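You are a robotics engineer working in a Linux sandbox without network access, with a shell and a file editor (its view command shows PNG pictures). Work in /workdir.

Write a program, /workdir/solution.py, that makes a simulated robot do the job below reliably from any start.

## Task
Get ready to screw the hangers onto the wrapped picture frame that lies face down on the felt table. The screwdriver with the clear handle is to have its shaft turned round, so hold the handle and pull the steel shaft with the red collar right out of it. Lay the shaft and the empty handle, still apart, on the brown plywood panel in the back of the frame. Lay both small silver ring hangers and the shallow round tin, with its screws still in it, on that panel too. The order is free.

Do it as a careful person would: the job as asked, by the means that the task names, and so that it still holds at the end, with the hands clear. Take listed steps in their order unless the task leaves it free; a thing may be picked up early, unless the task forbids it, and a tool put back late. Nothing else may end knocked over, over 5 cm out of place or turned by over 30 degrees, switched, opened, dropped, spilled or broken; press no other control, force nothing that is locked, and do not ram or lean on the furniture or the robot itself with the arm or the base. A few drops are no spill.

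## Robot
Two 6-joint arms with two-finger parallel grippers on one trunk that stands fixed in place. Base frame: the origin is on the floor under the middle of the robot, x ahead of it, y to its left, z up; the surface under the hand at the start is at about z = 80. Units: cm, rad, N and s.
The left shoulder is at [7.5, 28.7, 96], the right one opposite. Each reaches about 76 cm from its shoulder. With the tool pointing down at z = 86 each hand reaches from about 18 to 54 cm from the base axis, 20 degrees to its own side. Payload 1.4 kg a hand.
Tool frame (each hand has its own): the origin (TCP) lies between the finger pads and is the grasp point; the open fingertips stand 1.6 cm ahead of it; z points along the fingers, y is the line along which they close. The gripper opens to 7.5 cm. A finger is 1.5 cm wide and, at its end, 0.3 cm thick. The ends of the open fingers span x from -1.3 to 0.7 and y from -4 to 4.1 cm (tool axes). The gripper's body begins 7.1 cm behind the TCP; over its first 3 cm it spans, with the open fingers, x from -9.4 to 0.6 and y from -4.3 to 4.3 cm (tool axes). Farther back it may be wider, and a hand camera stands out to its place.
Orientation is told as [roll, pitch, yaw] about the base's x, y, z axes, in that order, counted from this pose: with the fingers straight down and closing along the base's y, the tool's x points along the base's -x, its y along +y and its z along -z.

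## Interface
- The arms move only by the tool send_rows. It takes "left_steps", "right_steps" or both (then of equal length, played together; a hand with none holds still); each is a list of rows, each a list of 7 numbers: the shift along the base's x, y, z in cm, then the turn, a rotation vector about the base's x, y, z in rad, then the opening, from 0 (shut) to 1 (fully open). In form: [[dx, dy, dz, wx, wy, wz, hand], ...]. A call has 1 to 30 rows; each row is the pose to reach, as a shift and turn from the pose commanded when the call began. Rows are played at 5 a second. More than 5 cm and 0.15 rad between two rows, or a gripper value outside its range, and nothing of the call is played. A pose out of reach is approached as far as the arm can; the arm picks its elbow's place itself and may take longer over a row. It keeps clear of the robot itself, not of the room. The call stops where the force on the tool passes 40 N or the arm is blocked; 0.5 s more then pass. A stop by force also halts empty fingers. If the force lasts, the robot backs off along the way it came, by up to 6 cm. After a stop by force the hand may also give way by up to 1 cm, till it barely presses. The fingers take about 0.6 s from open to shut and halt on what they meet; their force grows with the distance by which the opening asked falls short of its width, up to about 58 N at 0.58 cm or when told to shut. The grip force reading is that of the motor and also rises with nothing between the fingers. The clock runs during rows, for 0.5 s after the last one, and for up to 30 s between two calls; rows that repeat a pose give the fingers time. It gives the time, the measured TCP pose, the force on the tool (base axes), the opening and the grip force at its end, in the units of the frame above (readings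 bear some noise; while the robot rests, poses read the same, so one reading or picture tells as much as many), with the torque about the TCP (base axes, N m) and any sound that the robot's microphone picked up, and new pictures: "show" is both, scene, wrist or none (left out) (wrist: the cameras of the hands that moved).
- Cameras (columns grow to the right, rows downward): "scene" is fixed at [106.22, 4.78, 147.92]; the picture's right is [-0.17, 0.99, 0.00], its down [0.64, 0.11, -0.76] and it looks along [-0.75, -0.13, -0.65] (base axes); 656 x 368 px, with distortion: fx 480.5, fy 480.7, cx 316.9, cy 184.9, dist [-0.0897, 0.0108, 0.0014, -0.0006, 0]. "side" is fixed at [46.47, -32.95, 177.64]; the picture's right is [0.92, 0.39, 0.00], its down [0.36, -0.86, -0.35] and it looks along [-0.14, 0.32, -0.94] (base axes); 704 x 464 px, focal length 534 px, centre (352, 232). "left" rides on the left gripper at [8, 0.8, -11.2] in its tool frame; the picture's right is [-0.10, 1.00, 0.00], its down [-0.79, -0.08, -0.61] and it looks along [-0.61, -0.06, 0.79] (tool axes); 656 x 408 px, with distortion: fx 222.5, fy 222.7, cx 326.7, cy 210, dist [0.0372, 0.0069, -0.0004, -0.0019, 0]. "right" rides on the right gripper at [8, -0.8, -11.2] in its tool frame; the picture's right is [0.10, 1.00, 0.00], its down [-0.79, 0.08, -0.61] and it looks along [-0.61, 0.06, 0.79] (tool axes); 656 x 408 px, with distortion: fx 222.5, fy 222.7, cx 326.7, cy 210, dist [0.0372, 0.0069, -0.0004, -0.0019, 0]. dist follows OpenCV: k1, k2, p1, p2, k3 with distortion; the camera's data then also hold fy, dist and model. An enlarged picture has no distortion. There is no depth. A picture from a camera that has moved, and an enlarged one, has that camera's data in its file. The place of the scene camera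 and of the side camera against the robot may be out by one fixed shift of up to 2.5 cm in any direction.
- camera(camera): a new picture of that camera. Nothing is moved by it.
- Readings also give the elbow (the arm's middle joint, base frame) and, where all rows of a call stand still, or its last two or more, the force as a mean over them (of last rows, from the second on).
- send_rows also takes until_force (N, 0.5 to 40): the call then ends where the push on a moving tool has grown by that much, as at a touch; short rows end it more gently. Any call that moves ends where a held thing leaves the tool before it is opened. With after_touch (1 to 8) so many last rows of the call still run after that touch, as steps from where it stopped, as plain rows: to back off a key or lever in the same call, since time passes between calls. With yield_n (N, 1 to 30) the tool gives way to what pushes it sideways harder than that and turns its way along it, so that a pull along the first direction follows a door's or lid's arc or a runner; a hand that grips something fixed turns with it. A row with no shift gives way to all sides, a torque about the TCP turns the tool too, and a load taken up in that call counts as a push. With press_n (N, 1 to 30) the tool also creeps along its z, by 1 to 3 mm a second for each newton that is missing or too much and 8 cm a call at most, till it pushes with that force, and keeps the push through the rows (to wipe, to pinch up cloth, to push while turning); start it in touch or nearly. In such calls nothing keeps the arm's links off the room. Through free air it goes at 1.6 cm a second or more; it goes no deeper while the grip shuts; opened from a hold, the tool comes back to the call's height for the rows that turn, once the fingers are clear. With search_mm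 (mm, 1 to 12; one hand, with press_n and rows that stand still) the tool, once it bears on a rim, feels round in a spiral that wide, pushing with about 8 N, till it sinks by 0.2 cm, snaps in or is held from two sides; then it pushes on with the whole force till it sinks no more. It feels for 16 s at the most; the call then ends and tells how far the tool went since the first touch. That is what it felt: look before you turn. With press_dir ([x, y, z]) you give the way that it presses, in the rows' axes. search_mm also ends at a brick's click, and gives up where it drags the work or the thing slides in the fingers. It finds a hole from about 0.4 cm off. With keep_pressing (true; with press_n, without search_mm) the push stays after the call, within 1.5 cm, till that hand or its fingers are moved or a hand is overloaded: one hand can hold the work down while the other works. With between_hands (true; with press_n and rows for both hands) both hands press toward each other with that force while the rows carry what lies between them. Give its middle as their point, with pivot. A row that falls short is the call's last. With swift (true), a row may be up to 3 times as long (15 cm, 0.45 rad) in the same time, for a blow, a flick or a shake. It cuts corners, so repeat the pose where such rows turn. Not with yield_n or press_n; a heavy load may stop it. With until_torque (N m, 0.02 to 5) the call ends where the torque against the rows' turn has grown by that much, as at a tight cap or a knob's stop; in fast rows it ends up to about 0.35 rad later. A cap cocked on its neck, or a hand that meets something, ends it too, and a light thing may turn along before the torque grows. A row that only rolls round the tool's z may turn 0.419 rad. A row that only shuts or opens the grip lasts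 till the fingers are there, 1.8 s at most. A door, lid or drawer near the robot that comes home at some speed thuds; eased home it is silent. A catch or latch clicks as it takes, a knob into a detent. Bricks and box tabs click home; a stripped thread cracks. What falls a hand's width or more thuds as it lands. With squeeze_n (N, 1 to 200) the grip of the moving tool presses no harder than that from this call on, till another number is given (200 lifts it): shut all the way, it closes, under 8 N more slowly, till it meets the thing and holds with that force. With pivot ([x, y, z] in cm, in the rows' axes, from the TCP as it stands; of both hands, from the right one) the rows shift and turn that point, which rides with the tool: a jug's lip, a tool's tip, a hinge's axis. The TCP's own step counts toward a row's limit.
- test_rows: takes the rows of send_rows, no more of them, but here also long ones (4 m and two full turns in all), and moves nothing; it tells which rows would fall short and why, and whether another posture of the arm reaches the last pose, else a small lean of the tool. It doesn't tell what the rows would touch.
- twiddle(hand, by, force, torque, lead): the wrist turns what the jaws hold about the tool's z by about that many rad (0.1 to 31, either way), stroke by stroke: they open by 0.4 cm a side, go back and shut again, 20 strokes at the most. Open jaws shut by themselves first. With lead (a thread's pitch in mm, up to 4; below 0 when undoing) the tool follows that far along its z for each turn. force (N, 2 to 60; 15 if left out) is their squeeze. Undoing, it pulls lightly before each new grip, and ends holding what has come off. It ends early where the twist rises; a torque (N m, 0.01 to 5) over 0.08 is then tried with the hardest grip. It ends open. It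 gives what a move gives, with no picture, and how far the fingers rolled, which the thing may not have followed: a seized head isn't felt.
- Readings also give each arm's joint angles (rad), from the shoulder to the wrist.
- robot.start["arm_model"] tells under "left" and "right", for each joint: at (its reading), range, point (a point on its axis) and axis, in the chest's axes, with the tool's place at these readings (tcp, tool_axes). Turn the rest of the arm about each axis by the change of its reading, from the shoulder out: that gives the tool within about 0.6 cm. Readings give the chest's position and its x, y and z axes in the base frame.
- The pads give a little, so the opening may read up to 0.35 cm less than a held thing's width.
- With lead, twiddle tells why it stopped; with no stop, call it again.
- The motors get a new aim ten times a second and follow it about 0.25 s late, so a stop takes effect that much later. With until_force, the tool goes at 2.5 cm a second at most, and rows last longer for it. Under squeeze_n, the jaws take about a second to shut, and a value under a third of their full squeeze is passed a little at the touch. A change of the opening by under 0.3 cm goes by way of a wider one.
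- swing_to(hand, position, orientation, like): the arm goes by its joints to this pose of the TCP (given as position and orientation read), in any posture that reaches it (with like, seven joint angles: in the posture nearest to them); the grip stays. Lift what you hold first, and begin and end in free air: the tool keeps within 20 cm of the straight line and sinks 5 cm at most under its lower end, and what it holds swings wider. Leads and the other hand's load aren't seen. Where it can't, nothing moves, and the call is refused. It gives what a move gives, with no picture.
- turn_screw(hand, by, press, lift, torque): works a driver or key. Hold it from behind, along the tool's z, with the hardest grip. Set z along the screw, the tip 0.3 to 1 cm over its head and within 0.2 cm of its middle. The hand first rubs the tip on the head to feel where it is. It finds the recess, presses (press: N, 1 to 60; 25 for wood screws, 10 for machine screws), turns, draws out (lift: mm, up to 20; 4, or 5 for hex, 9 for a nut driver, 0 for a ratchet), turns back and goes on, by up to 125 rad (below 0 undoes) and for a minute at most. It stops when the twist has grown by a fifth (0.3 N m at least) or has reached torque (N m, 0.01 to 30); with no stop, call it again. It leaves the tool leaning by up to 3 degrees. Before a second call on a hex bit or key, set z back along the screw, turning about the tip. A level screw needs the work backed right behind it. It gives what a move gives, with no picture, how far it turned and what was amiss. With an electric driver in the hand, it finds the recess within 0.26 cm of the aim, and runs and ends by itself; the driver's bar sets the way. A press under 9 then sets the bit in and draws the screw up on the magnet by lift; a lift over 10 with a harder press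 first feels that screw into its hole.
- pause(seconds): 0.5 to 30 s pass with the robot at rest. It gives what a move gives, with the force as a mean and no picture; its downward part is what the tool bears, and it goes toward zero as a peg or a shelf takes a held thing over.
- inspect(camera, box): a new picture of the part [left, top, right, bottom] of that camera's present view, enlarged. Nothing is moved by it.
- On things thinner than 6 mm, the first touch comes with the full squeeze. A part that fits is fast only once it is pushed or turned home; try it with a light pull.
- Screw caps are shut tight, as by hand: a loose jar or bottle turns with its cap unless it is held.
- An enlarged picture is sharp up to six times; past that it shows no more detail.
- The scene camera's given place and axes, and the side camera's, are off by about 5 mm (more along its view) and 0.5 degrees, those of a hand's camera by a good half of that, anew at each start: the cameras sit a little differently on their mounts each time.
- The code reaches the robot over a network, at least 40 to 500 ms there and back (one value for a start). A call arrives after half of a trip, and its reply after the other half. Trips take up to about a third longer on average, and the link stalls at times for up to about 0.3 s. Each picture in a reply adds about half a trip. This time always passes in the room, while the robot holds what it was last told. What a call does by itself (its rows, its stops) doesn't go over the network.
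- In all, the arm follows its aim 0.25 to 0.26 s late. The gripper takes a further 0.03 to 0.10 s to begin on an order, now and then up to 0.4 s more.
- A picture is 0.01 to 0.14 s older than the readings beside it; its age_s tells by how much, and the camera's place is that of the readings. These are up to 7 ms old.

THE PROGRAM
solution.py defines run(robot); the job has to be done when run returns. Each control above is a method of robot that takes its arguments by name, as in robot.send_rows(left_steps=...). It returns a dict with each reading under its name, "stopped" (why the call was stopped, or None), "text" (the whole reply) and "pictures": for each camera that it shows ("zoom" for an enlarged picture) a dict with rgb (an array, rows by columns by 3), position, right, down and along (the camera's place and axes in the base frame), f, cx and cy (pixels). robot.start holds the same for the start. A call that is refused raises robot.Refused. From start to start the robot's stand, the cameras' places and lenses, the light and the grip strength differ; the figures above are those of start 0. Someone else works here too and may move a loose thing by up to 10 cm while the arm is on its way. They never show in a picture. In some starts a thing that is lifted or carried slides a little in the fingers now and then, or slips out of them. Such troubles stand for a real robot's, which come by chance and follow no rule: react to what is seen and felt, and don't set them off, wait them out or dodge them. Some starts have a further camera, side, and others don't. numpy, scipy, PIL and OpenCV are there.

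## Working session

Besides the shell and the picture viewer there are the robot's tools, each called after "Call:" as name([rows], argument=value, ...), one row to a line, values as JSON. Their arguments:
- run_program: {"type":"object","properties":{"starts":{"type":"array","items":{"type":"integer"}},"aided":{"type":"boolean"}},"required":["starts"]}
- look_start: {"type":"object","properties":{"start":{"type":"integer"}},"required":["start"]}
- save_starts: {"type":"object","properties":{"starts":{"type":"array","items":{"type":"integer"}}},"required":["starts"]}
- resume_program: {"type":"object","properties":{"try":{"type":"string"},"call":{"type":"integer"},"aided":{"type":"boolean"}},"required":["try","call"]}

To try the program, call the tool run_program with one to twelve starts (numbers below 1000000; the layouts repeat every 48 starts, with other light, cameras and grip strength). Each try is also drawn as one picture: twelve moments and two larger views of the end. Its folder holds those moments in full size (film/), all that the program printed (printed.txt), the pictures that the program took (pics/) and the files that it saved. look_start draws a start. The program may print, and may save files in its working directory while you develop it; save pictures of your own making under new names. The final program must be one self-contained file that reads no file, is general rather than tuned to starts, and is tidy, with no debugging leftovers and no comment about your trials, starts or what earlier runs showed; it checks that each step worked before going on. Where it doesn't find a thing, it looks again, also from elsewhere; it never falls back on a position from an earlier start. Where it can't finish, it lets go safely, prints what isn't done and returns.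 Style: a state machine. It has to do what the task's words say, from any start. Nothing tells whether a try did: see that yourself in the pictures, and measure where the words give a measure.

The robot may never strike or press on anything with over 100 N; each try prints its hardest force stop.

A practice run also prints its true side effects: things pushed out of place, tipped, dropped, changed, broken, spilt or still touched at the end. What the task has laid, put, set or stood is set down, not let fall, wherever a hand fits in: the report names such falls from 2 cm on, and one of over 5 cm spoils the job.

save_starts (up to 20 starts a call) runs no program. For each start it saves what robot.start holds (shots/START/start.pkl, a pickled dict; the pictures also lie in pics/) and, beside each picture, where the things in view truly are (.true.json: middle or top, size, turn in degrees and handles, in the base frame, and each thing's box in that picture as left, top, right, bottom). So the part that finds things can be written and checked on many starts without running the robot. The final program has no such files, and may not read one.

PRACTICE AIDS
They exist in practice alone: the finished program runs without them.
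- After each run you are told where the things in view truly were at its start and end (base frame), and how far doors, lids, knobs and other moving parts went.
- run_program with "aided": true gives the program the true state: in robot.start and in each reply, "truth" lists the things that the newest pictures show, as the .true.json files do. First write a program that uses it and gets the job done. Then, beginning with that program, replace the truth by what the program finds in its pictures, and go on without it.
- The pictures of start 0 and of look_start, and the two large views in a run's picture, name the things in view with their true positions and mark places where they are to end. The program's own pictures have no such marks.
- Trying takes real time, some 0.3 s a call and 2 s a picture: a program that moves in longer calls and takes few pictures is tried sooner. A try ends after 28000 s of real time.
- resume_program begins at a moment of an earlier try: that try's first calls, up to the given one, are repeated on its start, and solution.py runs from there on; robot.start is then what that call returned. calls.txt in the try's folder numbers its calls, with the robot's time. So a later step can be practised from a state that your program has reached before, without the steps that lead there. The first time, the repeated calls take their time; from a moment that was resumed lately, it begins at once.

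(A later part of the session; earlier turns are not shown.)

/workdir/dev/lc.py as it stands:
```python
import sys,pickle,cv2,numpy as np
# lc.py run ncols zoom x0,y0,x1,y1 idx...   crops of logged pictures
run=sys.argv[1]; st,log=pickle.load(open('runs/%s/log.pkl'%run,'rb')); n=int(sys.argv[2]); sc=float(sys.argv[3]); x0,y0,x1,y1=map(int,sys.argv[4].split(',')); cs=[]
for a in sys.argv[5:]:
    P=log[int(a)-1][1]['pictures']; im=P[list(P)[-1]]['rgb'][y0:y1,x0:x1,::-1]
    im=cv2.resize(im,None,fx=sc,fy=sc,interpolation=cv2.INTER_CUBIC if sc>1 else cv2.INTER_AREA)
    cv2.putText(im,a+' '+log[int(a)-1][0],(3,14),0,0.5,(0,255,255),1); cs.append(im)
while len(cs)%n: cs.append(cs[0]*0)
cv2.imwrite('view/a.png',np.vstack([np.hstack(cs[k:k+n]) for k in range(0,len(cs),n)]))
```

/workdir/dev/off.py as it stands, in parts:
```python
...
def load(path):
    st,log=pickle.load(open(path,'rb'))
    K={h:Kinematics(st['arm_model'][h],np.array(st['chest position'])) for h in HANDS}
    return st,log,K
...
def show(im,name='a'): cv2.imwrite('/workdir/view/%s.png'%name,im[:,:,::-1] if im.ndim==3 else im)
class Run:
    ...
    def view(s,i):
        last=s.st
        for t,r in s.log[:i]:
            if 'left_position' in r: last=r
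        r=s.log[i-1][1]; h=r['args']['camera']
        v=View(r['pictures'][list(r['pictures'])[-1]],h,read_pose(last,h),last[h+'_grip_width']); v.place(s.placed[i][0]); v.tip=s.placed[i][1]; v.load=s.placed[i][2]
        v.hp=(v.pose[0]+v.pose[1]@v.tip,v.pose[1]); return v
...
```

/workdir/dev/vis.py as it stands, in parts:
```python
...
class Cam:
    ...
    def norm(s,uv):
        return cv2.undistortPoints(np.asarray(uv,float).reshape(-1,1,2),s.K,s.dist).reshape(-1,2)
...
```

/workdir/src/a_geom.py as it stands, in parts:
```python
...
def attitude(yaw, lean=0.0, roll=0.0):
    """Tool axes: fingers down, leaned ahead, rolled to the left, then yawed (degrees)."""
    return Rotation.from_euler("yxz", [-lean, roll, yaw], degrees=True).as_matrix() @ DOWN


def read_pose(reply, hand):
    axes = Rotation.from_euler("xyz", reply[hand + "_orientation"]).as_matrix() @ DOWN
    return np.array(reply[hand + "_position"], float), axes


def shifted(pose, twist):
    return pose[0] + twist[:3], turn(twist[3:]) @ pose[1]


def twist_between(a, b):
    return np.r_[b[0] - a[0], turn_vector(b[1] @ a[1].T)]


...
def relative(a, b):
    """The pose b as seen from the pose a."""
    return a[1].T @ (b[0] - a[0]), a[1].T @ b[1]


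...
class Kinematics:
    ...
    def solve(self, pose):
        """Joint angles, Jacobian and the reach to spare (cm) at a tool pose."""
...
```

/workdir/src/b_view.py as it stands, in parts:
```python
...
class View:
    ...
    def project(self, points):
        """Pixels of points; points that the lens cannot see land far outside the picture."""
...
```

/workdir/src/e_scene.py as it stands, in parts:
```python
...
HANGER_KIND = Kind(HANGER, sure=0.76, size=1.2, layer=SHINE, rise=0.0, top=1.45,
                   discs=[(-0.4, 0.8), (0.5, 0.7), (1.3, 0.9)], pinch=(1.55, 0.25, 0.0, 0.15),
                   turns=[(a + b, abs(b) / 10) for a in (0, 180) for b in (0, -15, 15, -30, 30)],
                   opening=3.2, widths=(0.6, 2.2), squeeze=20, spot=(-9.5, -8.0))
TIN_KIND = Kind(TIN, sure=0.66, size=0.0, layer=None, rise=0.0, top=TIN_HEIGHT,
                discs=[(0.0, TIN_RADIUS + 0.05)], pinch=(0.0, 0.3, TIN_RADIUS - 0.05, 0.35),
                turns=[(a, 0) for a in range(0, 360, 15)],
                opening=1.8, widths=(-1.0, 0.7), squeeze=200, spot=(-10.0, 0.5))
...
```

```bash
cd /workdir; cat > dev/tr.sh <<'E'
#!/bin/sh
# tr.sh run from to
sed -n "/$2/,/$3/p" runs/$1/trace.txt | grep -v 'camera' | sed 's/  */ /g' | cut -c1-${4:-150}
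E
chmod +x dev/tr.sh; dev/tr.sh 007_start22 '^CARRY handle' 'SEEK' | head -30; echo; dev/tr.sh 007_start24 '^APPROACH tin' 'SET_DOWN tin' | head -40; echo; grep -B8 -A12 '^LOST' runs/007_start23/trace.txt | grep -v camera | sed 's/  */ /g'| cut -c1-250
```

```text
CARRY handle right [36.81 19.13 86.2 ]
 berth handle (array([40.57, 16.61, 83.02]), 38, 28) 0.3s
 #65 r t 118.4 n 23 [40.99, 13.91, 86.25] F [0.8, -0.1, -0.3] w 2.14 51.0 
 FIT 0.35 [0.05 0.04 0.09] deg [-0.2 0.24 0. ]
 FIT 0.60 [ 0.38 0.74 -1.2 ] deg [-4.15 5. 0.03]
SET_DOWN handle right [40.43 16.9 85.07]
 #67 r t 119.5 n 2 [41.17, 13.63, 85.59] F [-0.3, -0.1, 1.6] w 2.14 51.1 
 settle [ 0.06 -0.02 0.17]
 #68 r t 121.3 n 6 [41.35, 14.05, 84.87] F [3.2, 4.3, 1.6] w 2.14 50.7 
 #69 r t 123.6 n 5 [41.28, 14.01, 84.82] F [-1.2, -2.5, 0.9] w 2.85 0.0 
 #70 r t 125.2 n 4 [41.11, 13.86, 84.46] F [0.0, 1.7, 1.2] w 3.86 0.0 
 #71 r t 126.7 n 5 [41.0, 13.73, 88.17] F [5.5, 7.9, 0.2] w 3.86 0.0 
 SEE handle True 0.87@[45.46 19.84 83.27] y38 0.52@[47.37 21.51 83.27] y39
CHOOSE handle right [40.43 16.7 86.95]
APPROACH tin right [40.43 16.7 86.95]
 berth tin None 0.2s
 berth tin None 0.2s
 berth tin None 0.2s
 berth tin None 0.2s
 berth tin None 0.2s
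 berth tin None 0.2s
 berth tin None 0.2s
 berth tin None 0.2s
 berth tin None 0.2s
 berth tin None 0.2s
 berth tin None 0.2s
 berth tin None 0.2s
 berth tin None 0.2s
 berth tin None 0.2s
 berth tin None 0.2s

APPROACH tin right [43.57 17.71 87.26]
 berth tin (array([39.18, 18.54, 82.45]), 26, 32) 0.2s
 #72 r t 146.9 n 25 [48.67, -26.34, 85.18] F [-1.3, 0.4, 1.3] w 1.79 0.1 
 SEE tin True 0.93@[ 48.5 -20.53 80. ] y0 0.19@[ 47.36 -20.01 80. ] y0
GRASP tin right [ 49.34 -24.74 83.77]
 #74 r t 149.0 n 3 [48.49, -26.21, 82.97] F [0.8, -0.6, 1.7] w 1.79 0.0 
 #75 r t 150.2 n 2 [48.26, -26.12, 82.7] F [4.2, -0.1, -1.3] w 1.79 0.1 
 settle [-0.34 -0.03 -0.97]
 #76 r t 151.6 n 3 [48.57, -26.06, 81.63] F [-2.4, 0.1, 2.3] w 1.79 0.1 
 SEE tin True 0.87@[ 48.5 -20.56 80. ] y0 0.51@[ 48.22 -20.34 80. ] y0
 settle [ 0. 0.11 -0.12]
 #78 r t 154.3 n 5 [48.62, -25.82, 81.7] F [-1.2, -1.1, 3.8] w 0.23 50.2 
LIFT tin right [ 49.3 -24.18 80.31]
 #79 r t 155.9 n 4 [48.26, -26.02, 83.09] F [-0.3, 0.6, -3.1] w 0.14 50.1 
 FIT 0.19 [-0.03 -0.03 -0.24] deg [-0.88 -1.01 -0.01]
 FIT 0.87 [ 0.57 0.16 -0.7 ] deg [-5.47 -2.94 -0.08]
CARRY tin right [ 48.89 -24.48 81.63]
 berth tin (array([39.16, 19.29, 82.62]), 26, 31) 0.1s
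 #81 r t 163.2 n 30 [43.36, 0.07, 86.09] F [-3.7, -4.3, -0.9] w 0.14 50.3 
 #82 r t 168.0 n 20 [40.44, 17.38, 86.12] F [1.6, 0.8, -0.2] w 0.14 49.8 
 FIT 0.52 [-0. 0.03 -0.22] deg [-1.48 0.52 0.12]
 FIT 0.98 [ 0.18 0.24 -0.58] deg [ 0.61 -1.25 -0.12]
SET_DOWN tin right [39.26 19.14 84.16]

LIFT tin right [ 48.64 -31. 80.47]
 #80 r t 137.7 n 4 [47.44, -30.99, 83.34] F [-0.2, 0.6, -1.9] w 0.0 30.4 
 FIT 0.08 [-0.16 0.06 0.01] deg [-0.37 -0.37 0. ]
 FIT 0.58 [-0.1 -0.1 -1.47] deg [-3.25 -0.94 -0.31]
CARRY tin right [ 48.28 -31.12 82.08]
 berth tin (array([43.73, 15.43, 83.79]), 50, 32) 0.0s
 #82 r t 138.6 n 30 [47.53, -30.93, 83.45] F [0.6, 0.2, 1.2] w 0.0 30.7 STOP stopped in row 1 (right hand): the held thing left the tool; the commanded pose is now the measured one
LOST tin right [ 48.37 -31.06 82.19]
BACK_OFF tin right [ 48.37 -31.06 82.19]
 #83 r t 139.9 n 3 [47.52, -30.96, 83.46] F [2.3, -0.1, 0.7] w 1.82 0.1 
 #84 r t 141.5 n 5 [47.41, -31.02, 88.18] F [0.2, 0.2, -2.7] w 1.82 0.0 
SEEK tin right [ 48.26 -31.14 86.87]
 #85 r t 143.7 n 8 [44.81, -27.42, 92.44] F [-6.1, -1.4, -1.0] w 1.82 0.1 
 SEE tin True 0.98@[ 48.37 -27.11 80. ] y0 0.27@[ 53.31 -14.98 80. ] y0 0.26@[ 61.81 -39.55 80. ] y0
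CHOOSE tin right [ 45.11 -27.56 90.87]
APPROACH tin right [ 45.11 -27.56 90.87]
 berth tin (array([42.98, 15.44, 82.45]), 51, 32) 0.0s
 #87 r t 146.7 n 8 [47.4, -30.93, 85.79] F [-0.3, 0.0, 3.3] w 1.82 0.1 
```

```bash
cd /workdir; dev/tr.sh 007_start22 '^GRASP screw' '^CARRY handle' | grep -v '#' | head -40; echo; dev/tr.sh 007_start24 '^FIND_PANEL' '^APPROACH' | head -12;  dev/tr.sh 007_start24 '^SET_DOWN tin' 'FINISH' | grep -v '#' | head -50; dev/tr.sh 007_start23 '^GRASP tin' '^LIFT' | head -9; python dev/lc.py 007_start24 4 1.2 190,20,490,260 73 77 80 83 ; cp view/a.png view/b.png;  python dev/lc.py 007_start23 4 1.2 190,20,490,260 74 78 81 86; python -c "
import cv2,numpy as np
cv2.imwrite('view/a.png',np.vstack([cv2.imread('view/b.png'),cv2.imread('view/a.png')]))"
```

```text
GRASP screwdriver right [59.61 -9.75 85.56]
 settle [-0.46 -0.16 -1.17]
 SEE screwdriver True 0.73@[58.96 -3.32 81.15] y95 0.45@[58.47 -3.67 81.15] y99
 settle [ 0.25 -0.03 0.16]
LIFT screwdriver right [ 59.88 -10.05 80.49]
 FIT 0.43 [0.05 0.01 0.08] deg [0.9 0.08 0.15]
 FIT 0.59 [0.31 0.31 0.11] deg [4.13 0.36 0.68]
PRESENT screwdriver right [ 59.57 -10.13 81.25]
 FIT 0.59 [-0.1 0.16 -0.12] deg [-0.09 0.66 0.63]
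 FIT 0.55 [-0.27 -0.7 0.95] deg [ 0.59 -4.39 -4.21]
REACH_FOR_SHAFT screwdriver right [38.66 19.26 85.78]
 tip [0.47 0.39 1.96] [0.49 0.33 1.89]
 FIT 0.83 [-0.5 -0.06 -0. ] deg [-0.62 5.53 -1.68]
 settle [ 0.18 0.05 -0.06]
PULL screwdriver right [38.66 19.26 85.78]
CHOOSE screwdriver right [36.81 19.13 86.2 ]
CARRY shaft left [57.15 20.38 83.42]
 berth shaft (array([56.5 , 30.78, 82.2 ]), 1, 15) 0.1s
 FIT 0.88 [ 0.17 -0.02 -0.04] deg [-0.02 0.92 0.01]
 FIT 0.95 [ 0.52 -0.01 -0.46] deg [-0.11 4.2 0.04]
SET_DOWN shaft left [56.51 31.08 82.91]
 settle [ 0.08 0.14 -0.01]
 SEE shaft True 0.91@[54.39 30.32 82.88] y1 0.78@[53.66 30.2 82.88] y1
CHOOSE shaft left [ 22.16 30.14 102.69]
CARRY handle right [36.81 19.13 86.2 ]

FIND_PANEL None right [36.22 3.79 94.75]
 panel [49.25 24.13 82.1 ] y2
FIND_THINGS None right [36.22 3.79 94.75]
 SEE screwdriver True 0.96@[57.65 -3.89 81.15] y93 0.68@[57.28 -3.7 81.15] y-79 0.49@[ 68.43 -26.96 81.15] y58
 SEE tin True 0.97@[ 48.5 -20.56 80. ] y0 0.51@[ 70.44 -30.62 80. ] y0 0.39@[ 72.5 -43.62 80. ] y0
 SEE first hanger True 0.95@[51.35 -4.45 80. ] y3 0.95@[44.42 -6.7 80. ] y3 0.67@[ 72.07 -25.72 80. ] y122
 SEE second hanger True 0.95@[51.35 -4.45 80. ] y3 0.95@[44.42 -6.7 80. ] y3 0.67@[ 72.07 -25.72 80. ] y122
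 #25 r t 58.1 n 10 [39.96, 13.41, 92.91] F [-0.4, -0.2, 2.3] w 7.49 0.0 !!right hand out of reach, approached as far as the arm can: row 8 (row 8: the
 #27 inspect right
 tip [0.83 0.06 1.48] [0.64 0.05 1.51]
CHOOSE None right [38.86 14.96 90.9 ]
APPROACH screwdriver right [38.86 14.96 90.9 ]
SET_DOWN tin right [39.26 19.14 84.16]
 settle [ 0.1 -0.15 0.34]
 SEE tin True 0.69@[38.59 23.3 82.1 ] y10 0.55@[38.99 24.1 82.1 ] y10
CHOOSE tin right [39.24 19.11 86.04]
APPROACH first hanger right [39.24 19.11 86.04]
 berth first hanger (array([38.51, 16.27, 82.25]), 55, 32) 0.0s
 SEE first hanger True 1.00@[51.35 -4.39 80. ] y1 0.20@[49.71 -3.08 80. ] y8
GRASP first hanger right [53.17 -4.24 85.29]
 settle [-0.06 -0.05 -0.11]
 SEE first hanger True 0.98@[51.35 -4.39 80. ] y1 0.54@[52.18 -4.08 80. ] y42
 settle [-0.07 -0.01 -0.18]
LIFT first hanger right [52.76 -4.35 80.14]
 FIT 0.79 [0.1 0.02 0.12] deg [3.77 2.62 0.04]
 FIT 0.77 [ 0.31 0. -0.16] deg [ 9.23 11.28 1.59]
CARRY first hanger right [52.6 -4.48 81.89]
 berth first hanger (array([38.51, 16.27, 82.2 ]), 55, 32) 0.0s
 FIT 0.83 [0.03 0.14 0.02] deg [-2.4 3.23 0.06]
 FIT 0.86 [-0.24 -0.32 0.22] deg [-3.68 14.14 1.3 ]
SET_DOWN first hanger right [38.26 16.18 83.53]
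 settle [-0.25 -0.09 0.13]
 SEE first hanger True 1.00@[37.99 15.41 82.1 ] y52 0.47@[38.72 16. 82.1 ] y20
CHOOSE first hanger right [38.81 16.19 86.18]
APPROACH second hanger right [38.81 16.19 86.18]
 berth second hanger (array([35.43, 18.42, 82.25]), 59, 32) 0.2s
 SEE second hanger False 0.32@[46.27 -7.04 80. ] y53 0.21@[43.78 -6.11 80. ] y-64
SEEK second hanger right [45.6 -6.65 84.36]
 SEE second hanger False 0.59@[30.03 3.67 82.6 ] y0 0.59@[30.39 3.67 82.6 ] y177 0.58@[31.51 4.29 82.6 ] y-84
 SEE second hanger False 0.54@[41.6 -1.64 80. ] y108 0.53@[29.54 3.61 82.6 ] y0 0.53@[44.49 -3.19 80. ] y12
 SEE second hanger False 0.56@[45.88 -6.18 80. ] y-3 0.53@[45.06 -5.93 80. ] y-42 0.49@[35.26 -0.83 80. ] y-162
 SEE second hanger False 0.58@[45.55 -6.26 80. ] y5 0.53@[44.8 -5.88 80. ] y123 0.53@[45.3 -6.63 80. ] y-57
 SEE second hanger False 0.65@[45.46 -7.19 80. ] y69 0.54@[49.03 4.63 82.6 ] y-177 0.51@[44.59 4.46 82.6 ] y1
 SEE second hanger False 0.70@[53.65 10.09 82.6 ] y129 0.68@[34.07 9.9 82.6 ] y12 0.66@[33.26 9.71 82.6 ] y-150
 SEE second hanger False 0.66@[54.56 10.09 82.6 ] y9 0.65@[55.31 10.15 82.6 ] y162 0.60@[48.88 9.65 82.6 ] y9
 SEE second hanger False 0.39@[ 34.41 -15.73 80. ] y-6 0.38@[ 42.56 -14.91 80. ] y117 0.35@[ 26.83 -14.53 80. ] y-142
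 SEE second hanger False 0.70@[ 68.12 -27.43 80. ] y-120 0.59@[45.34 -6.19 80. ] y-39 0.59@[45.34 -6.19 80. ] y-40
 SEE second hanger False 0.99@[37.94 14.99 82.1 ] y57 0.67@[41.66 3.03 80. ] y0 0.64@[25.75 4.65 82.6 ] y87
 SEE second hanger False 0.63@[67.55 12.55 82.6 ] y129 0.63@[67. 5.48 82.6 ] y12 0.62@[70.28 3.89 80. ] y12
 SEE second hanger False 0.35@[ 37.9 -19.3 80. ] y144 0.35@[ 33.57 -26.68 80. ] y-63 0.34@[ 38.52 -19.24 80. ] y57
 SEE second hanger False 0.70@[ 67.76 -30.59 80. ] y105 0.58@[ 66.37 -33.09 80. ] y-91 0.56@[ 66.69 -33.9 80. ] y-68
 SEE second hanger False 0.88@[37.6 14.94 82.1 ] y54 0.77@[38.47 15.62 82.1 ] y-164 0.63@[32.64 36.61 82.6 ] y-3
 SEE second hanger False 0.71@[67.11 23.67 82.6 ] y-99 0.69@[67.42 12.63 82.6 ] y81 0.65@[67.11 24.11 82.6 ] y99
CHOOSE second hanger left [52.98 26.12 93.12]
SEEK second hanger left [52.98 26.12 93.12]
 SEE second hanger False 0.36@[ 37.9 -19.3 80. ] y144 0.35@[ 33.54 -26.56 80. ] y120 0.34@[ 38.52 -19.24 80. ] y57
 SEE second hanger False 0.63@[ 67.85 -30.6 80. ] y96 0.62@[ 66.25 -32.98 80. ] y-108 0.59@[ 65.69 -33.35 80. ] y-141
 SEE second hanger False 0.39@[ 34.41 -15.73 80. ] y-6 0.39@[ 38.94 -15.84 80. ] y27 0.36@[ 38.56 -16.46 80. ] y-81
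 SEE second hanger False 0.68@[ 68.31 -27.42 80. ] y-132 0.59@[45.33 -6.18 80. ] y-39 0.57@[ 68.37 -27.24 80. ] y45
 SEE second hanger True 0.77@[31.35 9.46 82.6 ] y144 0.68@[34.11 9.9 82.6 ] y12 0.64@[32.91 9.59 82.6 ] y48
CHOOSE second hanger right [37.02 -5.94 89.95]
APPROACH second hanger right [37.02 -5.94 89.95]
GRASP tin right [ 48.5 -31. 84.41]
 #73 r t 129.8 n 4 [47.83, -31.13, 83.65] F [-0.2, 0.5, 1.8] w 1.81 0.1 
 #74 r t 130.7 n 2 [47.59, -30.96, 83.29] F [-1.2, 0.3, 1.1] w 1.81 0.2 
 settle [ 0.01 0.13 -0.18]
 #75 r t 132.1 n 4 [47.8, -31.08, 81.7] F [-0.4, 0.0, 2.0] w 1.81 0.1 
 SEE tin True 0.59@[ 48.7 -27.06 80. ] y0 0.31@[ 49.82 -28.25 80. ] y0
 #77 r t 133.5 n 2 [47.75, -30.88, 81.69] F [1.5, -0.6, 1.2] w 1.81 0.0 
 #78 r t 134.4 n 2 [47.74, -31.03, 81.63] F [2.3, 0.4, 2.0] w 1.81 0.2 
 settle [ 0.2 -0.01 0.09]Traceback (most recent call last):
  File "/workdir/dev/lc.py", line 5, in <module>
    P=log[int(a)-1][1]['pictures']; im=P[list(P)[-1]]['rgb'][y0:y1,x0:x1,::-1]
                                         ~~~~~~~^^^^
IndexError: list index out of range
```

View /workdir/view/a.png

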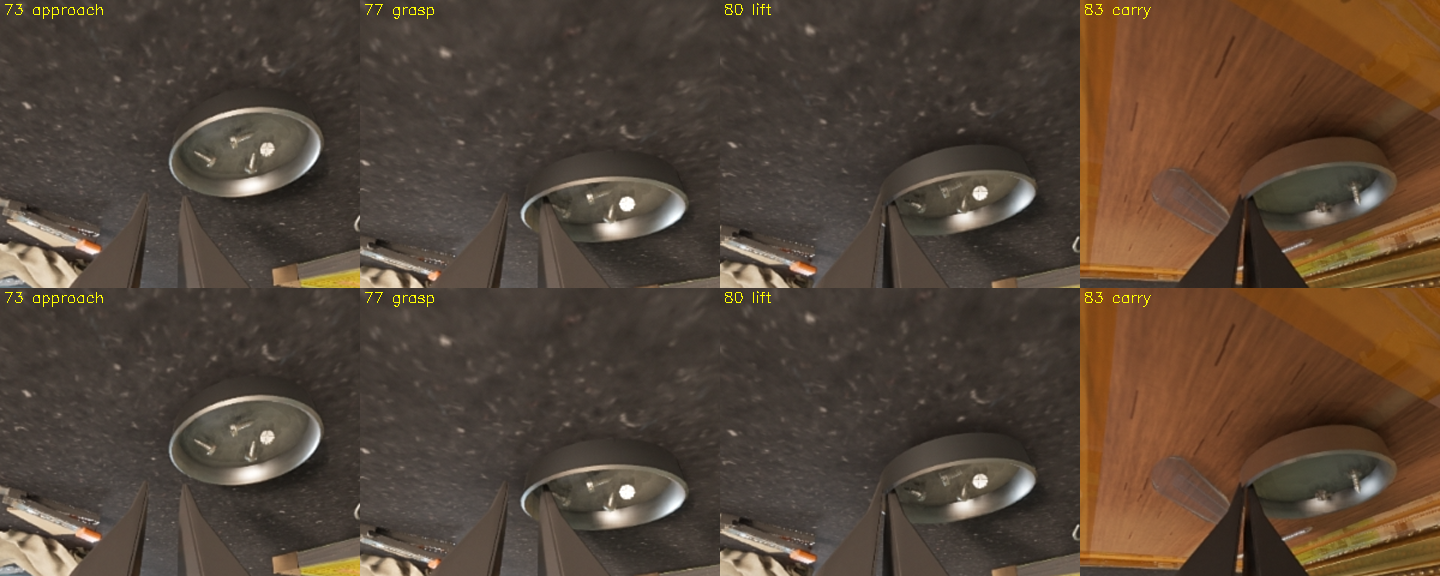

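```bash
cd /workdir; cat > dev/j1.py <<'E'
exec(open('/workdir/dev/off.py').read())
import matplotlib
E
cat > dev/j1.py <<'E'
exec(open('/workdir/dev/off.py').read())
def track(name,h='right'):
    st,log,K=load('runs/%s/log.pkl'%name); k=K[h]; cmd=read_pose(st,h); out=[]; prev=k.solve(cmd)[0]
    for i,(tag,r) in enumerate(log,1):
        if r['call']!='send_rows' or h+'_steps' not in r['args']: continue
        rows=np.array(r['args'][h+'_steps']); Q=np.array([k.solve(cmd)[0]]+[k.solve(shifted(cmd,w[:6]))[0] for w in rows])
        cmd=shifted(cmd,rows[-1,:6]); m=read_pose(r,h); q=k.solve(m)[0]
        if r['stopped']: cmd=m
        else: out.append((i,tag,Q,prev,q,twist_between(m,cmd),'out of reach' in r['text'],r[h+'_grasp_force']>5))
        prev=q
    return out
if __name__=='__main__':
  for s in (20,21,22,23,24,25,26,27):
    T=[t for t in track('007_start%d'%s) if not t[6] and not t[7] and t[1] in('survey','approach','seek','find_things','review','back_off')]
    print(s,len(T))
    P=[];N=[]
    for j in range(6):
        p=[];n=[]
        for i,tag,Q,prev,q,*_ in T:
            d=np.diff(Q[:,j]); run=0
            for x in d[::-1]:
                if run*x<0: break
                run+=x
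            if run>0.06: p.append(Q[-1,j]-q[j])
            if run<-0.06: n.append(Q[-1,j]-q[j])
        P.append('%5.1f±%3.1f'%(1e3*np.mean(p),1e3*np.std(p)) if p else ' '*9); N.append('%5.1f±%3.1f'%(1e3*np.mean(n),1e3*np.std(n)) if n else ' '*9)
    print('  +',*P); print('  -',*N)
E
python dev/j1.py 2>&1; grep -h "out of reach" runs/007_*/trace.txt | sed 's/.*!!//' | cut -c1-220 | sort | uniq -c
```

```text
20 14
  +   1.9±3.0  17.7±20.3 -22.0±43.7 -11.0±26.8  -2.5±8.3   8.7±15.8
  -  49.1±52.4  21.4±38.7   0.7±19.6 -12.6±10.2 -12.9±13.1  18.9±48.3
21 14
  +   4.2±2.1   9.4±5.3   7.3±7.2   0.7±1.3   5.8±1.4   5.9±2.7
  -  -1.1±6.2  -4.7±3.3  -5.3±8.5  -2.7±6.0  -6.4±1.6  -2.3±4.7
22 21
  +  11.9±17.7 173.3±392.4 -50.5±61.7   3.9±1.2   2.6±3.3 -33.5±178.0
  - -301.6±557.7  33.9±55.8 -288.6±620.4  74.4±187.6 -42.7±64.8  14.9±33.8
23 18
  +   1.3±6.6  13.8±4.0   3.3±8.0  10.0±5.5   4.7±1.9   3.0±7.3
  -  -8.1±0.0 -15.4±2.9 -17.7±8.8  -0.2±7.7  -4.4±2.1  -4.8±1.1
24 45
  +  27.5±25.8  34.5±31.1 -11.3±47.4 -30.9±22.1  -6.5±14.5  28.9±31.8
  -  94.7±43.1 -14.6±24.8 -26.9±46.2 -20.0±21.4  -2.5±1.8  55.8±64.1
25 14
  +   3.4±1.6   9.7±2.8   6.2±3.7   4.5±1.1   5.2±3.8   6.7±2.4
  -  -3.8±0.8  -8.8±3.2  -9.7±2.3  -3.4±6.2  -4.2±0.5  -4.7±2.6
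26 14
  +   1.1±4.0  10.3±2.8   5.9±6.1   4.2±0.9   5.2±3.0   1.9±2.5
  -  -3.6±0.3 -11.4±0.7  -8.7±2.0  -5.1±4.2  -4.3±1.7  -3.0±2.1
27 14
  +   3.0±1.0   9.4±1.8   1.0±12.5   2.8±1.6   3.5±1.9   4.1±2.9
  -  -2.8±3.0 -10.5±1.9  -6.9±2.6  -7.0±2.0  -3.1±2.1  -5.8±2.6
      1 right hand out of reach, approached as far as the arm can: row 2 (row 2: joint 3 at its end (1 is at the shoulder); short by 1.5 cm and 0.017 rad)
      1 right hand out of reach, approached as far as the arm can: row 7 (row 7: the arm can't take that pose from this posture; short by 1.1 cm and 0.0 rad)
      1 right hand out of reach, approached as far as the arm can: row 8 (row 8: the arm can't take that pose from this posture; short by 2.2 cm and 0.035 rad)
      1 right hand out of reach, approached as far as the arm can: row 8 (row 8: the arm can't take that pose from this posture; short by 2.5 cm and 0.035 rad)
```

```bash
cd /workdir; cat > dev/j2.py <<'E'
exec(open('/workdir/dev/j1.py').read().split("if __name__")[0])
def sim(T,j,c,f,g):
    out=[]
    for i,tag,Q,prev,q,tw,oor,held,lev in T:
        x=prev[j]
        for a in Q[1:,j]: x=np.clip(x,a-c-g*lev[j]-f,a-c-g*lev[j]+f)
        out.append(q[j]-x)
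    return np.array(out)
for s in (21,25,26,27,23):
    name='007_start%d'%s; K=load('runs/%s/log.pkl'%name)[2]['right']
    T=track(name); 
    if s==23: T=[t for t in T if t[0]<82]
    T=[t+(np.zeros(6),) for t in T if not t[7] and t[1] not in ('pull','set_down')]
    print(s,len(T),end=' ')
    for j in range(6):
        r=least_squares(lambda x:1e3*sim(T,j,x[0]*1e-3,x[1]*1e-3,0),[0,6],loss='soft_l1',diff_step=1e-2,x_scale=1)
        print('| c%5.1f f%4.1f r%3.1f'%(r.x[0],r.x[1],np.std(r.fun)),end=' ')
    print()
    if s==21:
        for t in T[8:24]: print('   ',t[0],t[1],len(t[2])-1,'dcmd',1e3*(t[2][-1]-t[2][0])[1:4],'dq',1e3*(t[4]-t[3])[1:4],'trail',1e3*(t[2][-1]-t[4])[1:4])
E
python dev/j2.py; grep -h "settle" runs/007_start2[1567]/trace.txt | tr -d '[]' | awk '{printf "%s,%s,%s  ",$2,$3,$4} END{print ""}'
```

```text
21 27 | c  1.1 f 2.3 r3.0 | c  1.4 f10.2 r5.4 | c  0.4 f 8.1 r6.8 | c -1.0 f 4.7 r5.5 | c  0.0 f 5.2 r3.0 | c  2.4 f 5.1 r3.3 
    25 find_things 8 dcmd [ 174.39  -43.89 -324.12] dq [ 181.31  -72.96 -310.  ] trail [ 9.7   8.19 -6.54]
    28 approach 20 dcmd [ 163.88 -111.59  219.39] dq [ 168.38 -118.84  218.87] trail [ 5.2  15.44 -6.03]
    30 grasp 3 dcmd [ 15.86  50.27 -61.04] dq [ 14.34  54.39 -55.  ] trail [  6.73  11.33 -12.07]
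    31 grasp 5 dcmd [ 22.77  72.09 -94.4 ] dq [  12.16   80.53 -101.22] trail [17.35  2.88 -5.25]
    74 approach 24 dcmd [-881.66 1639.25 -754.01] dq [-871.16 1606.12 -732.08] trail [18.18 -4.43 -0.96]
    76 grasp 4 dcmd [ 54.03  34.39 -79.67] dq [ 62.39  23.66 -77.52] trail [ 9.82  6.3  -3.11]
    77 grasp 2 dcmd [-23.6    0.99  11.88] dq [-3.49  4.49  1.28] trail [-10.29   2.81   7.49]
    78 grasp 4 dcmd [ 62.67  26.96 -83.67] dq [ 38.11  21.95 -69.3 ] trail [14.27  7.82 -6.87]
    80 grasp 2 dcmd [-19.48   8.21  -1.54] dq [-2.46  5.54 -9.96] trail [-2.75 10.5   1.55]
    81 grasp 2 dcmd [-1.98  2.42 11.99] dq [-1.28  2.99 -3.76] trail [-3.45  9.93 17.31]
    93 approach 18 dcmd [-329.83  739.68 -326.24] dq [-351.24  720.69 -312.33] trail [ 9.16 14.62 -9.67]
    95 grasp 4 dcmd [ 29.47  46.52 -82.27] dq [ 28.52  51.56 -84.26] trail [10.1   9.58 -7.69]
    96 grasp 4 dcmd [ 33.85  24.26 -59.54] dq [ 32.41  25.06 -61.6 ] trail [11.54  8.79 -5.63]
    108 approach 15 dcmd [-315.05  637.02 -252.53] dq [-350.73  635.01 -249.29] trail [14.9   5.8  -7.23]
    110 grasp 4 dcmd [ 62.15  26.16 -64.85] dq [ 62.26  37.63 -76.39] trail [14.8  -5.67  4.31]
    111 grasp 2 dcmd [ -6.46 -18.84  13.99] dq [ 0.96 -7.88 12.42] trail [  7.37 -16.63   5.88]
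25 28 | c -0.1 f 4.1 r2.7 | c  0.2 f10.9 r4.6 | c -0.6 f 9.4 r3.7 | c  0.4 f 6.5 r5.5 | c  0.8 f 5.2 r4.8 | c  0.1 f 4.2 r2.9 
26 26 | c -0.5 f 2.6 r2.2 | c  0.2 f11.9 r6.1 | c -1.0 f 7.0 r5.8 | c -1.0 f 4.3 r5.0 | c -0.4 f 5.1 r2.6 | c -0.0 f 3.2 r2.4 
27 27 | c  0.3 f 2.9 r2.9 | c  2.5 f 8.4 r4.7 | c -0.7 f 6.2 r7.3 | c -1.3 f 5.7 r4.3 | c  1.6 f 4.1 r3.5 | c -0.3 f 5.0 r2.9 
23 19 | c -1.0 f 3.9 r4.6 | c -0.6 f14.1 r4.3 | c -2.9 f12.2 r6.7 | c  1.0 f 5.9 r5.5 | c -0.8 f 4.5 r2.8 | c -0.3 f 5.2 r4.4 
-0.03,0.,-0.23  -0.12,0.17,0.05  -0.2,-0.04,-0.25  -0.27,-0.06,-0.27  -0.09,-0.09,-0.56  -0.11,0.02,-0.28  0.31,0.04,0.15  -0.32,-0.15,-0.04  -0.12,0.01,-0.09  0.03,-0.05,0.01  -0.18,-0.09,0.13  -0.33,-0.26,-0.39  0.19,0.,-0.08  0.08,0.22,0.26  0.07,0.,-0.09  0.2,0.43,0.07  -0.14,0.03,-0.18  -0.14,0.05,-0.05  -0.27,0.13,0.19  0.12,0.08,0.03  0.34,-0.09,0.13  -0.13,0.26,-0.02  -0.1,0.01,-0.2  -0.19,-0.11,-0.04  -0.2,0.02,0.2  -0.26,-0.15,-0.26  -0.06,0.05,-0.04  0.05,0.09,0.03  -0.03,0.03,-0.06  -0.14,-0.17,0.01  -0.16,-0.06,-0.13  -0.04,0.03,0.06  0.12,-0.01,0.23  -0.15,-0.02,-0.24  0.21,-0.06,0.1  -0.1,-0.3,-0.06  -0.29,-0.03,-0.61  0.12,-0.01,0.09  -0.09,0.01,0.38  -0.37,-0.35,-0.5  0.05,-0.14,-0.05  0.04,0.08,0.08  0.18,0.05,-0.11  -0.12,0.55,0.27  0.,-0.03,0.05  -0.05,-0.01,-0.57  -0.02,-0.06,-0.06  -0.11,0.05,-0.11  0.25,-0.07,0.13  -0.14,0.01,-0.03  -0.12,0.04,0.13  0.16,-0.1,0.16  0.07,0.2,0.28  0.05,-0.05,-0.07  -0.03,-0.08,0.04  0.19,0.1,0.23  
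```

```bash
cd /workdir; for s in 20 21 22 23 24 25 26 27; do echo "== $s"; grep -A1 -E "^(LIFT|SET_DOWN)" runs/007_start$s/trace.txt | awk '/^LIFT/{n=$2} /#/&&n{for(i=1;i<=NF;i++) if($i=="w") printf "%s:%s/%s ",n,$(i+1),$(i+2); n=""} END{print ""}'; grep -E "^ +FIT|^(LIFT|CARRY|PRESENT|REACH)" runs/007_start$s/trace.txt | sed 's/  */ /g' | awk '/^[A-Z]/{st=$1" "$2; k=0; next} {k++; if(k==1) b=$2; else if ($2>b+0.15) print "   ",st,b,$0}' | cut -c1-120 | grep -E "tin|first|second"; done; dev/tr.sh 007_start23 '^GRASP tin' '^CARRY' | grep '#' | sed -n '5,14p'
```

```text
== 20
screwdriver:2.18/54.1 tin:0.18/55.2 first:1.43/16.6 second:1.45/16.6 
    LIFT tin 0.03  FIT 0.78 [ 0.18 -0.45 -0.41] deg [-6.63 -2.24 -0.03]
== 21
screwdriver:2.19/59.5 tin:0.46/60.3 first:1.42/17.6 second:1.46/16.1 
    CARRY tin 0.50  FIT 0.94 [ 0.33 0.82 -0.78] deg [-1.18 -4.43 -0.03]
    LIFT first 0.16  FIT 0.49 [-0.11 -0.51 0.09] deg [-23.79 25.54 0.14]
    CARRY first 0.20  FIT 0.51 [-0.4 0.06 0.02] deg [-14.98 23.7 2.03]
== 22
screwdriver:2.22/54.6 first:1.45/16.4 second:1.41/17.1 
== 23
screwdriver:2.18/52.4 tin:0.0/30.4 tin:0.44/52.7 first:1.38/16.3 second:1.45/16.2 
    LIFT tin 0.08  FIT 0.58 [-0.1 -0.1 -1.47] deg [-3.25 -0.94 -0.31]
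    LIFT first 0.02  FIT 0.32 [-1.09 -0.23 0.26] deg [12.97 34.91 0.61]
    CARRY first 0.03  FIT 0.26 [-0.27 0.15 -0.45] deg [18.57 9.05 -1.11]
== 24
screwdriver:2.24/49.3 tin:0.14/50.1 first:1.42/18.2 
    LIFT tin 0.19  FIT 0.87 [ 0.57 0.16 -0.7 ] deg [-5.47 -2.94 -0.08]
    CARRY tin 0.52  FIT 0.98 [ 0.18 0.24 -0.58] deg [ 0.61 -1.25 -0.12]
== 25
screwdriver:2.18/56.7 tin:0.41/57.5 first:1.41/17.1 second:1.42/17.4 
    CARRY tin 0.65  FIT 0.97 [ 0.52 0.45 -0.5 ] deg [ 0.33 -3.94 0.04]
    LIFT first 0.19  FIT 0.34 [-0.77 -0.19 -0.07] deg [ 9.14 34.65 -0.93]
    CARRY first 0.09  FIT 0.26 [-0.19 -0.66 0.83] deg [-43.17 8.93 2.09]
== 26
screwdriver:2.15/59.9 tin:0.46/59.5 first:1.46/18.1 second:1.44/16.6 
    CARRY tin 0.45  FIT 0.93 [ 0.35 0.53 -0.71] deg [-0.87 -4.07 -0.03]
    LIFT first 0.21  FIT 0.72 [-0.73 0.06 0.65] deg [ 6.39 26.94 -1.59]
    LIFT second 0.32  FIT 0.67 [-0.46 -0.12 0.34] deg [ 1.39 30.06 -2.79]
== 27
screwdriver:2.13/52.9 tin:0.45/53.0 first:1.43/15.7 second:1.44/15.8 
    CARRY tin 0.49  FIT 0.96 [ 0.37 0.62 -0.72] deg [-0.97 -4.05 -0.05]
 #78 r t 134.4 n 2 [47.74, -31.03, 81.63] F [2.3, 0.4, 2.0] w 1.81 0.2 
 #79 r t 136.3 n 5 [47.78, -30.92, 81.66] F [1.8, -0.5, 1.3] w 0.44 53.2 
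 #80 r t 137.7 n 4 [47.44, -30.99, 83.34] F [-0.2, 0.6, -1.9] w 0.0 30.4 
 #89 r t 148.7 n 4 [47.43, -31.14, 83.57] F [0.1, -0.5, 2.0] w 1.82 0.0 
 #90 r t 150.1 n 4 [47.43, -31.16, 81.66] F [0.6, 1.3, 2.7] w 1.82 0.0 
 #92 r t 152.3 n 5 [47.46, -31.12, 81.67] F [-1.9, 1.9, 2.6] w 0.44 52.7 
 #93 r t 153.7 n 4 [47.48, -31.06, 83.45] F [0.3, 0.2, -2.8] w 0.44 52.7 
```

```bash
cd /workdir; cat > dev/lm.py <<'E'
import sys,pickle,cv2,numpy as np,re
# lm.py ncols zoom x0,y0,x1,y1 run:STATE[ name][@k] ...  crops of pictures taken in a state
n=int(sys.argv[1]); sc=float(sys.argv[2]); x0,y0,x1,y1=map(int,sys.argv[3].split(',')); cs=[]; cache={}
for a in sys.argv[4:]:
    run,pat=a.split(':'); 
    if run not in cache: cache={run:pickle.load(open('runs/%s/log.pkl'%run,'rb'))[1]}
    log=cache[run]; idx=[]
    if re.fullmatch(r'[\d,]+',pat): idx=[int(x) for x in pat.split(',')]
    else:
        on=False
        for l in open('runs/%s/trace.txt'%run):
            if l[0].isupper(): on=bool(re.match(pat,l))
            elif on and 'camera' in l: idx.append(int(l.split()[0][1:]))
    for i in idx:
        P=log[i-1][1]['pictures']; im=P[list(P)[-1]]['rgb'][y0:y1,x0:x1,::-1]
        im=cv2.resize(im,None,fx=sc,fy=sc,interpolation=cv2.INTER_CUBIC if sc>1 else cv2.INTER_AREA)
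        cv2.putText(im,'%s #%d %s'%(run.split('start')[1],i,log[i-1][0]),(3,14),0,0.5,(0,255,255),1); cs.append(im)
while len(cs)%n: cs.append(cs[0]*0)
cv2.imwrite('view/a.png',np.vstack([np.hstack(cs[k:k+n]) for k in range(0,len(cs),n)]))
E
python dev/lm.py 5 2.2 275,140,395,235 '007_start21:(GRASP|LIFT|CARRY) tin' '007_start20:(GRASP|LIFT) tin' '007_start21:(GRASP|LIFT|CARRY) first' '007_start25:(GRASP|LIFT) first' '007_start23:(GRASP|LIFT) first' '007_start22:(GRASP|LIFT|CARRY) first'
```

```text
(no output)
```

View /workdir/view/a.png

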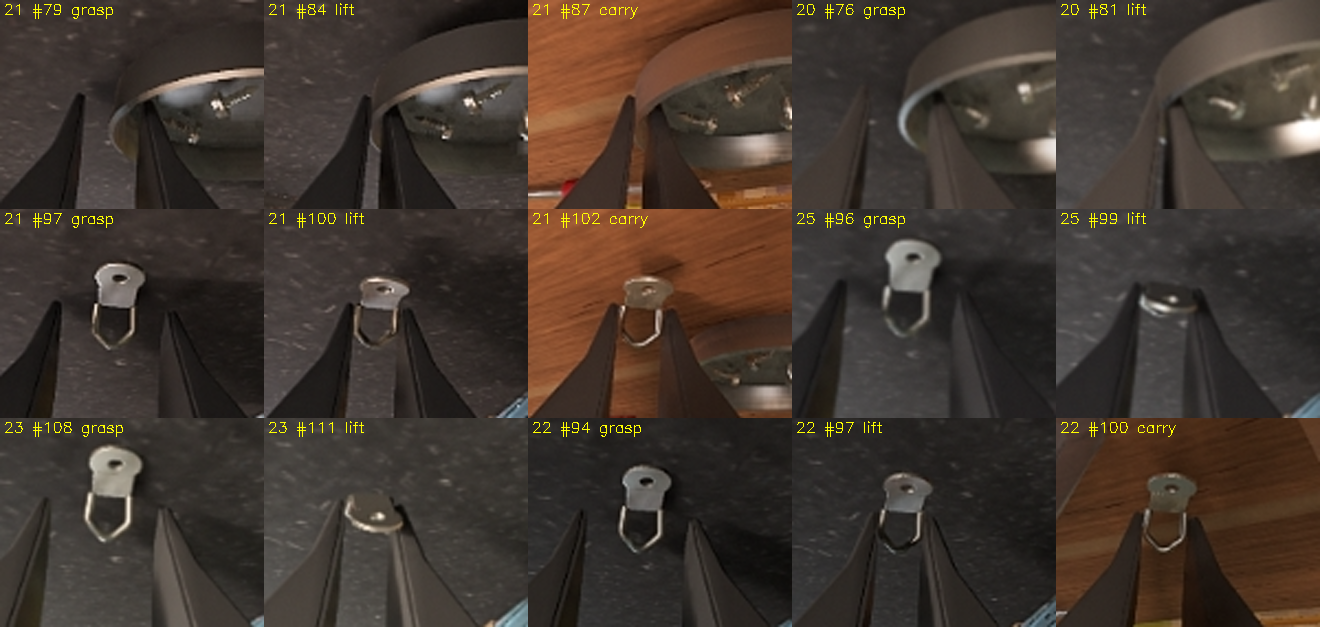

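```bash
cd /workdir; cat > dev/t14.py <<'E'
exec(open('/workdir/dev/off.py').read())
import re
def states(run):
    out=[];cur=None
    for l in open('/workdir/runs/%s/trace.txt'%run):
        if l[0].isupper(): cur=[l.strip(),[],[]]; out.append(cur)
        elif cur:
            cur[2].append(l.strip())
            if 'camera' in l: cur[1].append(int(l.split()[0][1:]))
    return out
if __name__=='__main__':
  for run in sys.argv[1:]:
    R=Run(run); S=states(run)
    for k,(s,pics,ls) in enumerate(S):
        if re.match('LIFT (first|second|tin)',s) and pics:
            v=R.view(pics[0]); nm,seat=v.load[:2]; kind=TIN_KIND if nm=='tin' else HANGER_KIND
            A=attitude(0,32); rel=relative((A@seat[0],A@seat[1]),(np.zeros(3),A))[0] if nm!='tin' else -(A@seat[0])
            fits=[l.split('FIT')[1] for l in ls if 'FIT' in l]
            print(run[-2:],nm[:5],'TIP in thing',rel,'tip',v.tip,'w',R.log[pics[0]-2][1]['right_grip_width'],fits[0][:5],re.sub(' +',' ',fits[-1][:5]+fits[-1].split('deg')[1]))
E
python dev/t14.py 007_start2{0,1,2,3,4,5,6,7} | sort -k2,2
```

```text
20 first TIP in thing [ 1.43 -0.17  0.09] tip [ 0.52 -0.19  1.73] w 1.43  0.75  0.88 [10.83 9.78 1.34]
21 first TIP in thing [ 1.33 -0.05  0.16] tip [0.18 0.05 1.77] w 1.42  0.16  0.49 [-23.79 25.54 0.14]
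22 first TIP in thing [1.24 0.03 0.23] tip [ 0.07 -0.01  2.09] w 1.45  0.68  0.76 [ 1.21 19.1 -0.47]
23 first TIP in thing [ 1.39 -0.13  0.3 ] tip [ 0.75 -0.31  1.51] w 1.38  0.02  0.32 [12.97 34.91 0.61]
24 first TIP in thing [ 1.23 -0.01 -0.03] tip [0.83 0.06 1.48] w 1.42  0.79  0.77 [ 9.23 11.28 1.59]
25 first TIP in thing [ 1.11 -0.11  0.11] tip [ 1.23 -0.21  1.26] w 1.41  0.19  0.34 [ 9.14 34.65 -0.93]
26 first TIP in thing [ 1.42 -0.01  0.24] tip [ 0.74 -0.11  1.24] w 1.46  0.21  0.72 [ 6.39 26.94 -1.59]
27 first TIP in thing [ 1.46 -0.1   0.31] tip [0.24 0.54 1.67] w 1.43  0.97  0.96 [ 4.49 -1.5 1.73]
20 secon TIP in thing [ 1.25 -0.13  0.08] tip [ 0.52 -0.19  1.73] w 1.45  0.79  0.84 [4.54 9.64 0.69]
21 secon TIP in thing [1.49 0.   0.07] tip [0.18 0.05 1.77] w 1.46  0.64  0.64 [ 6.2 23.87 1.3 ]
22 secon TIP in thing [ 1.21 -0.14  0.19] tip [ 0.07 -0.01  2.09] w 1.41  0.32  0.33 [ 7.58 2.1 -1.05]
23 secon TIP in thing [ 1.26 -0.08  0.05] tip [ 0.75 -0.31  1.51] w 1.45  0.82  0.83 [6.53 9.39 0.82]
25 secon TIP in thing [1.24 0.05 0.11] tip [ 1.23 -0.21  1.26] w 1.42  0.91  0.98 [ 1.55 -3.25 0.46]
26 secon TIP in thing [ 1.35 -0.14  0.1 ] tip [ 0.74 -0.11  1.24] w 1.44  0.32  0.67 [ 1.39 30.06 -2.79]
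27 secon TIP in thing [ 1.27 -0.08  0.19] tip [0.24 0.54 1.67] w 1.44  0.79  0.66 [-4.75 25.72 1.67]
20 tin TIP in thing [-0.07 -4.11  0.49] tip [ 0.52 -0.19  1.73] w 0.18  0.03  0.78 [-6.63 -2.24 -0.03]
21 tin TIP in thing [ 0.04 -4.01  0.48] tip [0.18 0.05 1.77] w 0.46  0.69  0.75 [ 0.93 -0. 0.01]
23 tin TIP in thing [-0.11 -4.06  0.44] tip [ 0.75 -0.31  1.51] w 0.0  0.08  0.58 [-3.25 -0.94 -0.31]
23 tin TIP in thing [-0.2  -4.06  0.48] tip [ 0.75 -0.31  1.51] w 0.44  0.70  0.70 [-0.93 -1.4 -0.01]
24 tin TIP in thing [-0.29 -3.94  0.26] tip [0.83 0.06 1.48] w 0.14  0.19  0.87 [-5.47 -2.94 -0.08]
25 tin TIP in thing [ 0.05 -4.14  0.47] tip [ 1.23 -0.21  1.26] w 0.41  0.71  0.84 [ 2.8 0.46 -0.02]
26 tin TIP in thing [-0.1  -4.11  0.42] tip [ 0.74 -0.11  1.24] w 0.46  0.75  0.76 [ 0.47 -0.93 0.01]
27 tin TIP in thing [-0.05 -4.12  0.47] tip [0.24 0.54 1.67] w 0.45  0.73  0.78 [4.18 1.88 0.08]
```

```bash
cd /workdir; cat > dev/t15.py <<'E'
exec(open('/workdir/dev/t14.py').read().split("if __name__")[0])
ims=[]
def crop(v,p,lab,half=2.4):
    u=v.project(p); r=half/np.linalg.norm(p-v.eye)*v.lens[0,0]*1.1
    M=np.array([[2*r/200,0,u[0]-r],[0,2*r/200,u[1]-r]]); im=cv2.warpAffine(v.rgb,M,(200,200),flags=cv2.INTER_CUBIC|cv2.WARP_INVERSE_MAP)
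    cv2.putText(im,lab,(3,14),0,.45,(255,255,0)); return im
for run,tp,pan in (('007_start22',(45.4,12.4,82.5),(50,22.5)),('007_start23',(40.7,9.9,82.5),(50,17.5)),('007_start25',(41.7,10.2,82.5),(50,17.5)),('007_start24',(45.7,-7.9,80.5),(50,22.5))):
    R=Run(run); p=R.panel[0]*[1,1,0]+R.panel[1]@np.r_[tp[0]-pan[0],tp[1]-pan[1],tp[2]]
    S=states(run); after=max(k for k,s in enumerate(S) if s[0].startswith('SET_DOWN first' if run!='007_start22' else 'SET_DOWN second'))
    c=[]
    for s in S[after:]:
        for i in s[1]:
            v=R.view(i); u=v.project(p).astype(int)
            if 15<u[0]<640 and 15<u[1]<390 and v.clear[u[1],u[0]] and np.linalg.norm(p-v.eye)<28: c.append(crop(v,p,'%s #%d'%(run[-2:],i)))
    ims+=c[:3] if run!='007_start24' else c[:6]
while len(ims)%7: ims.append(ims[0]*0)
show(np.vstack([np.hstack(ims[k:k+7]) for k in range(0,len(ims),7)]))
E
python dev/t15.py
```

```text
(no output)
```

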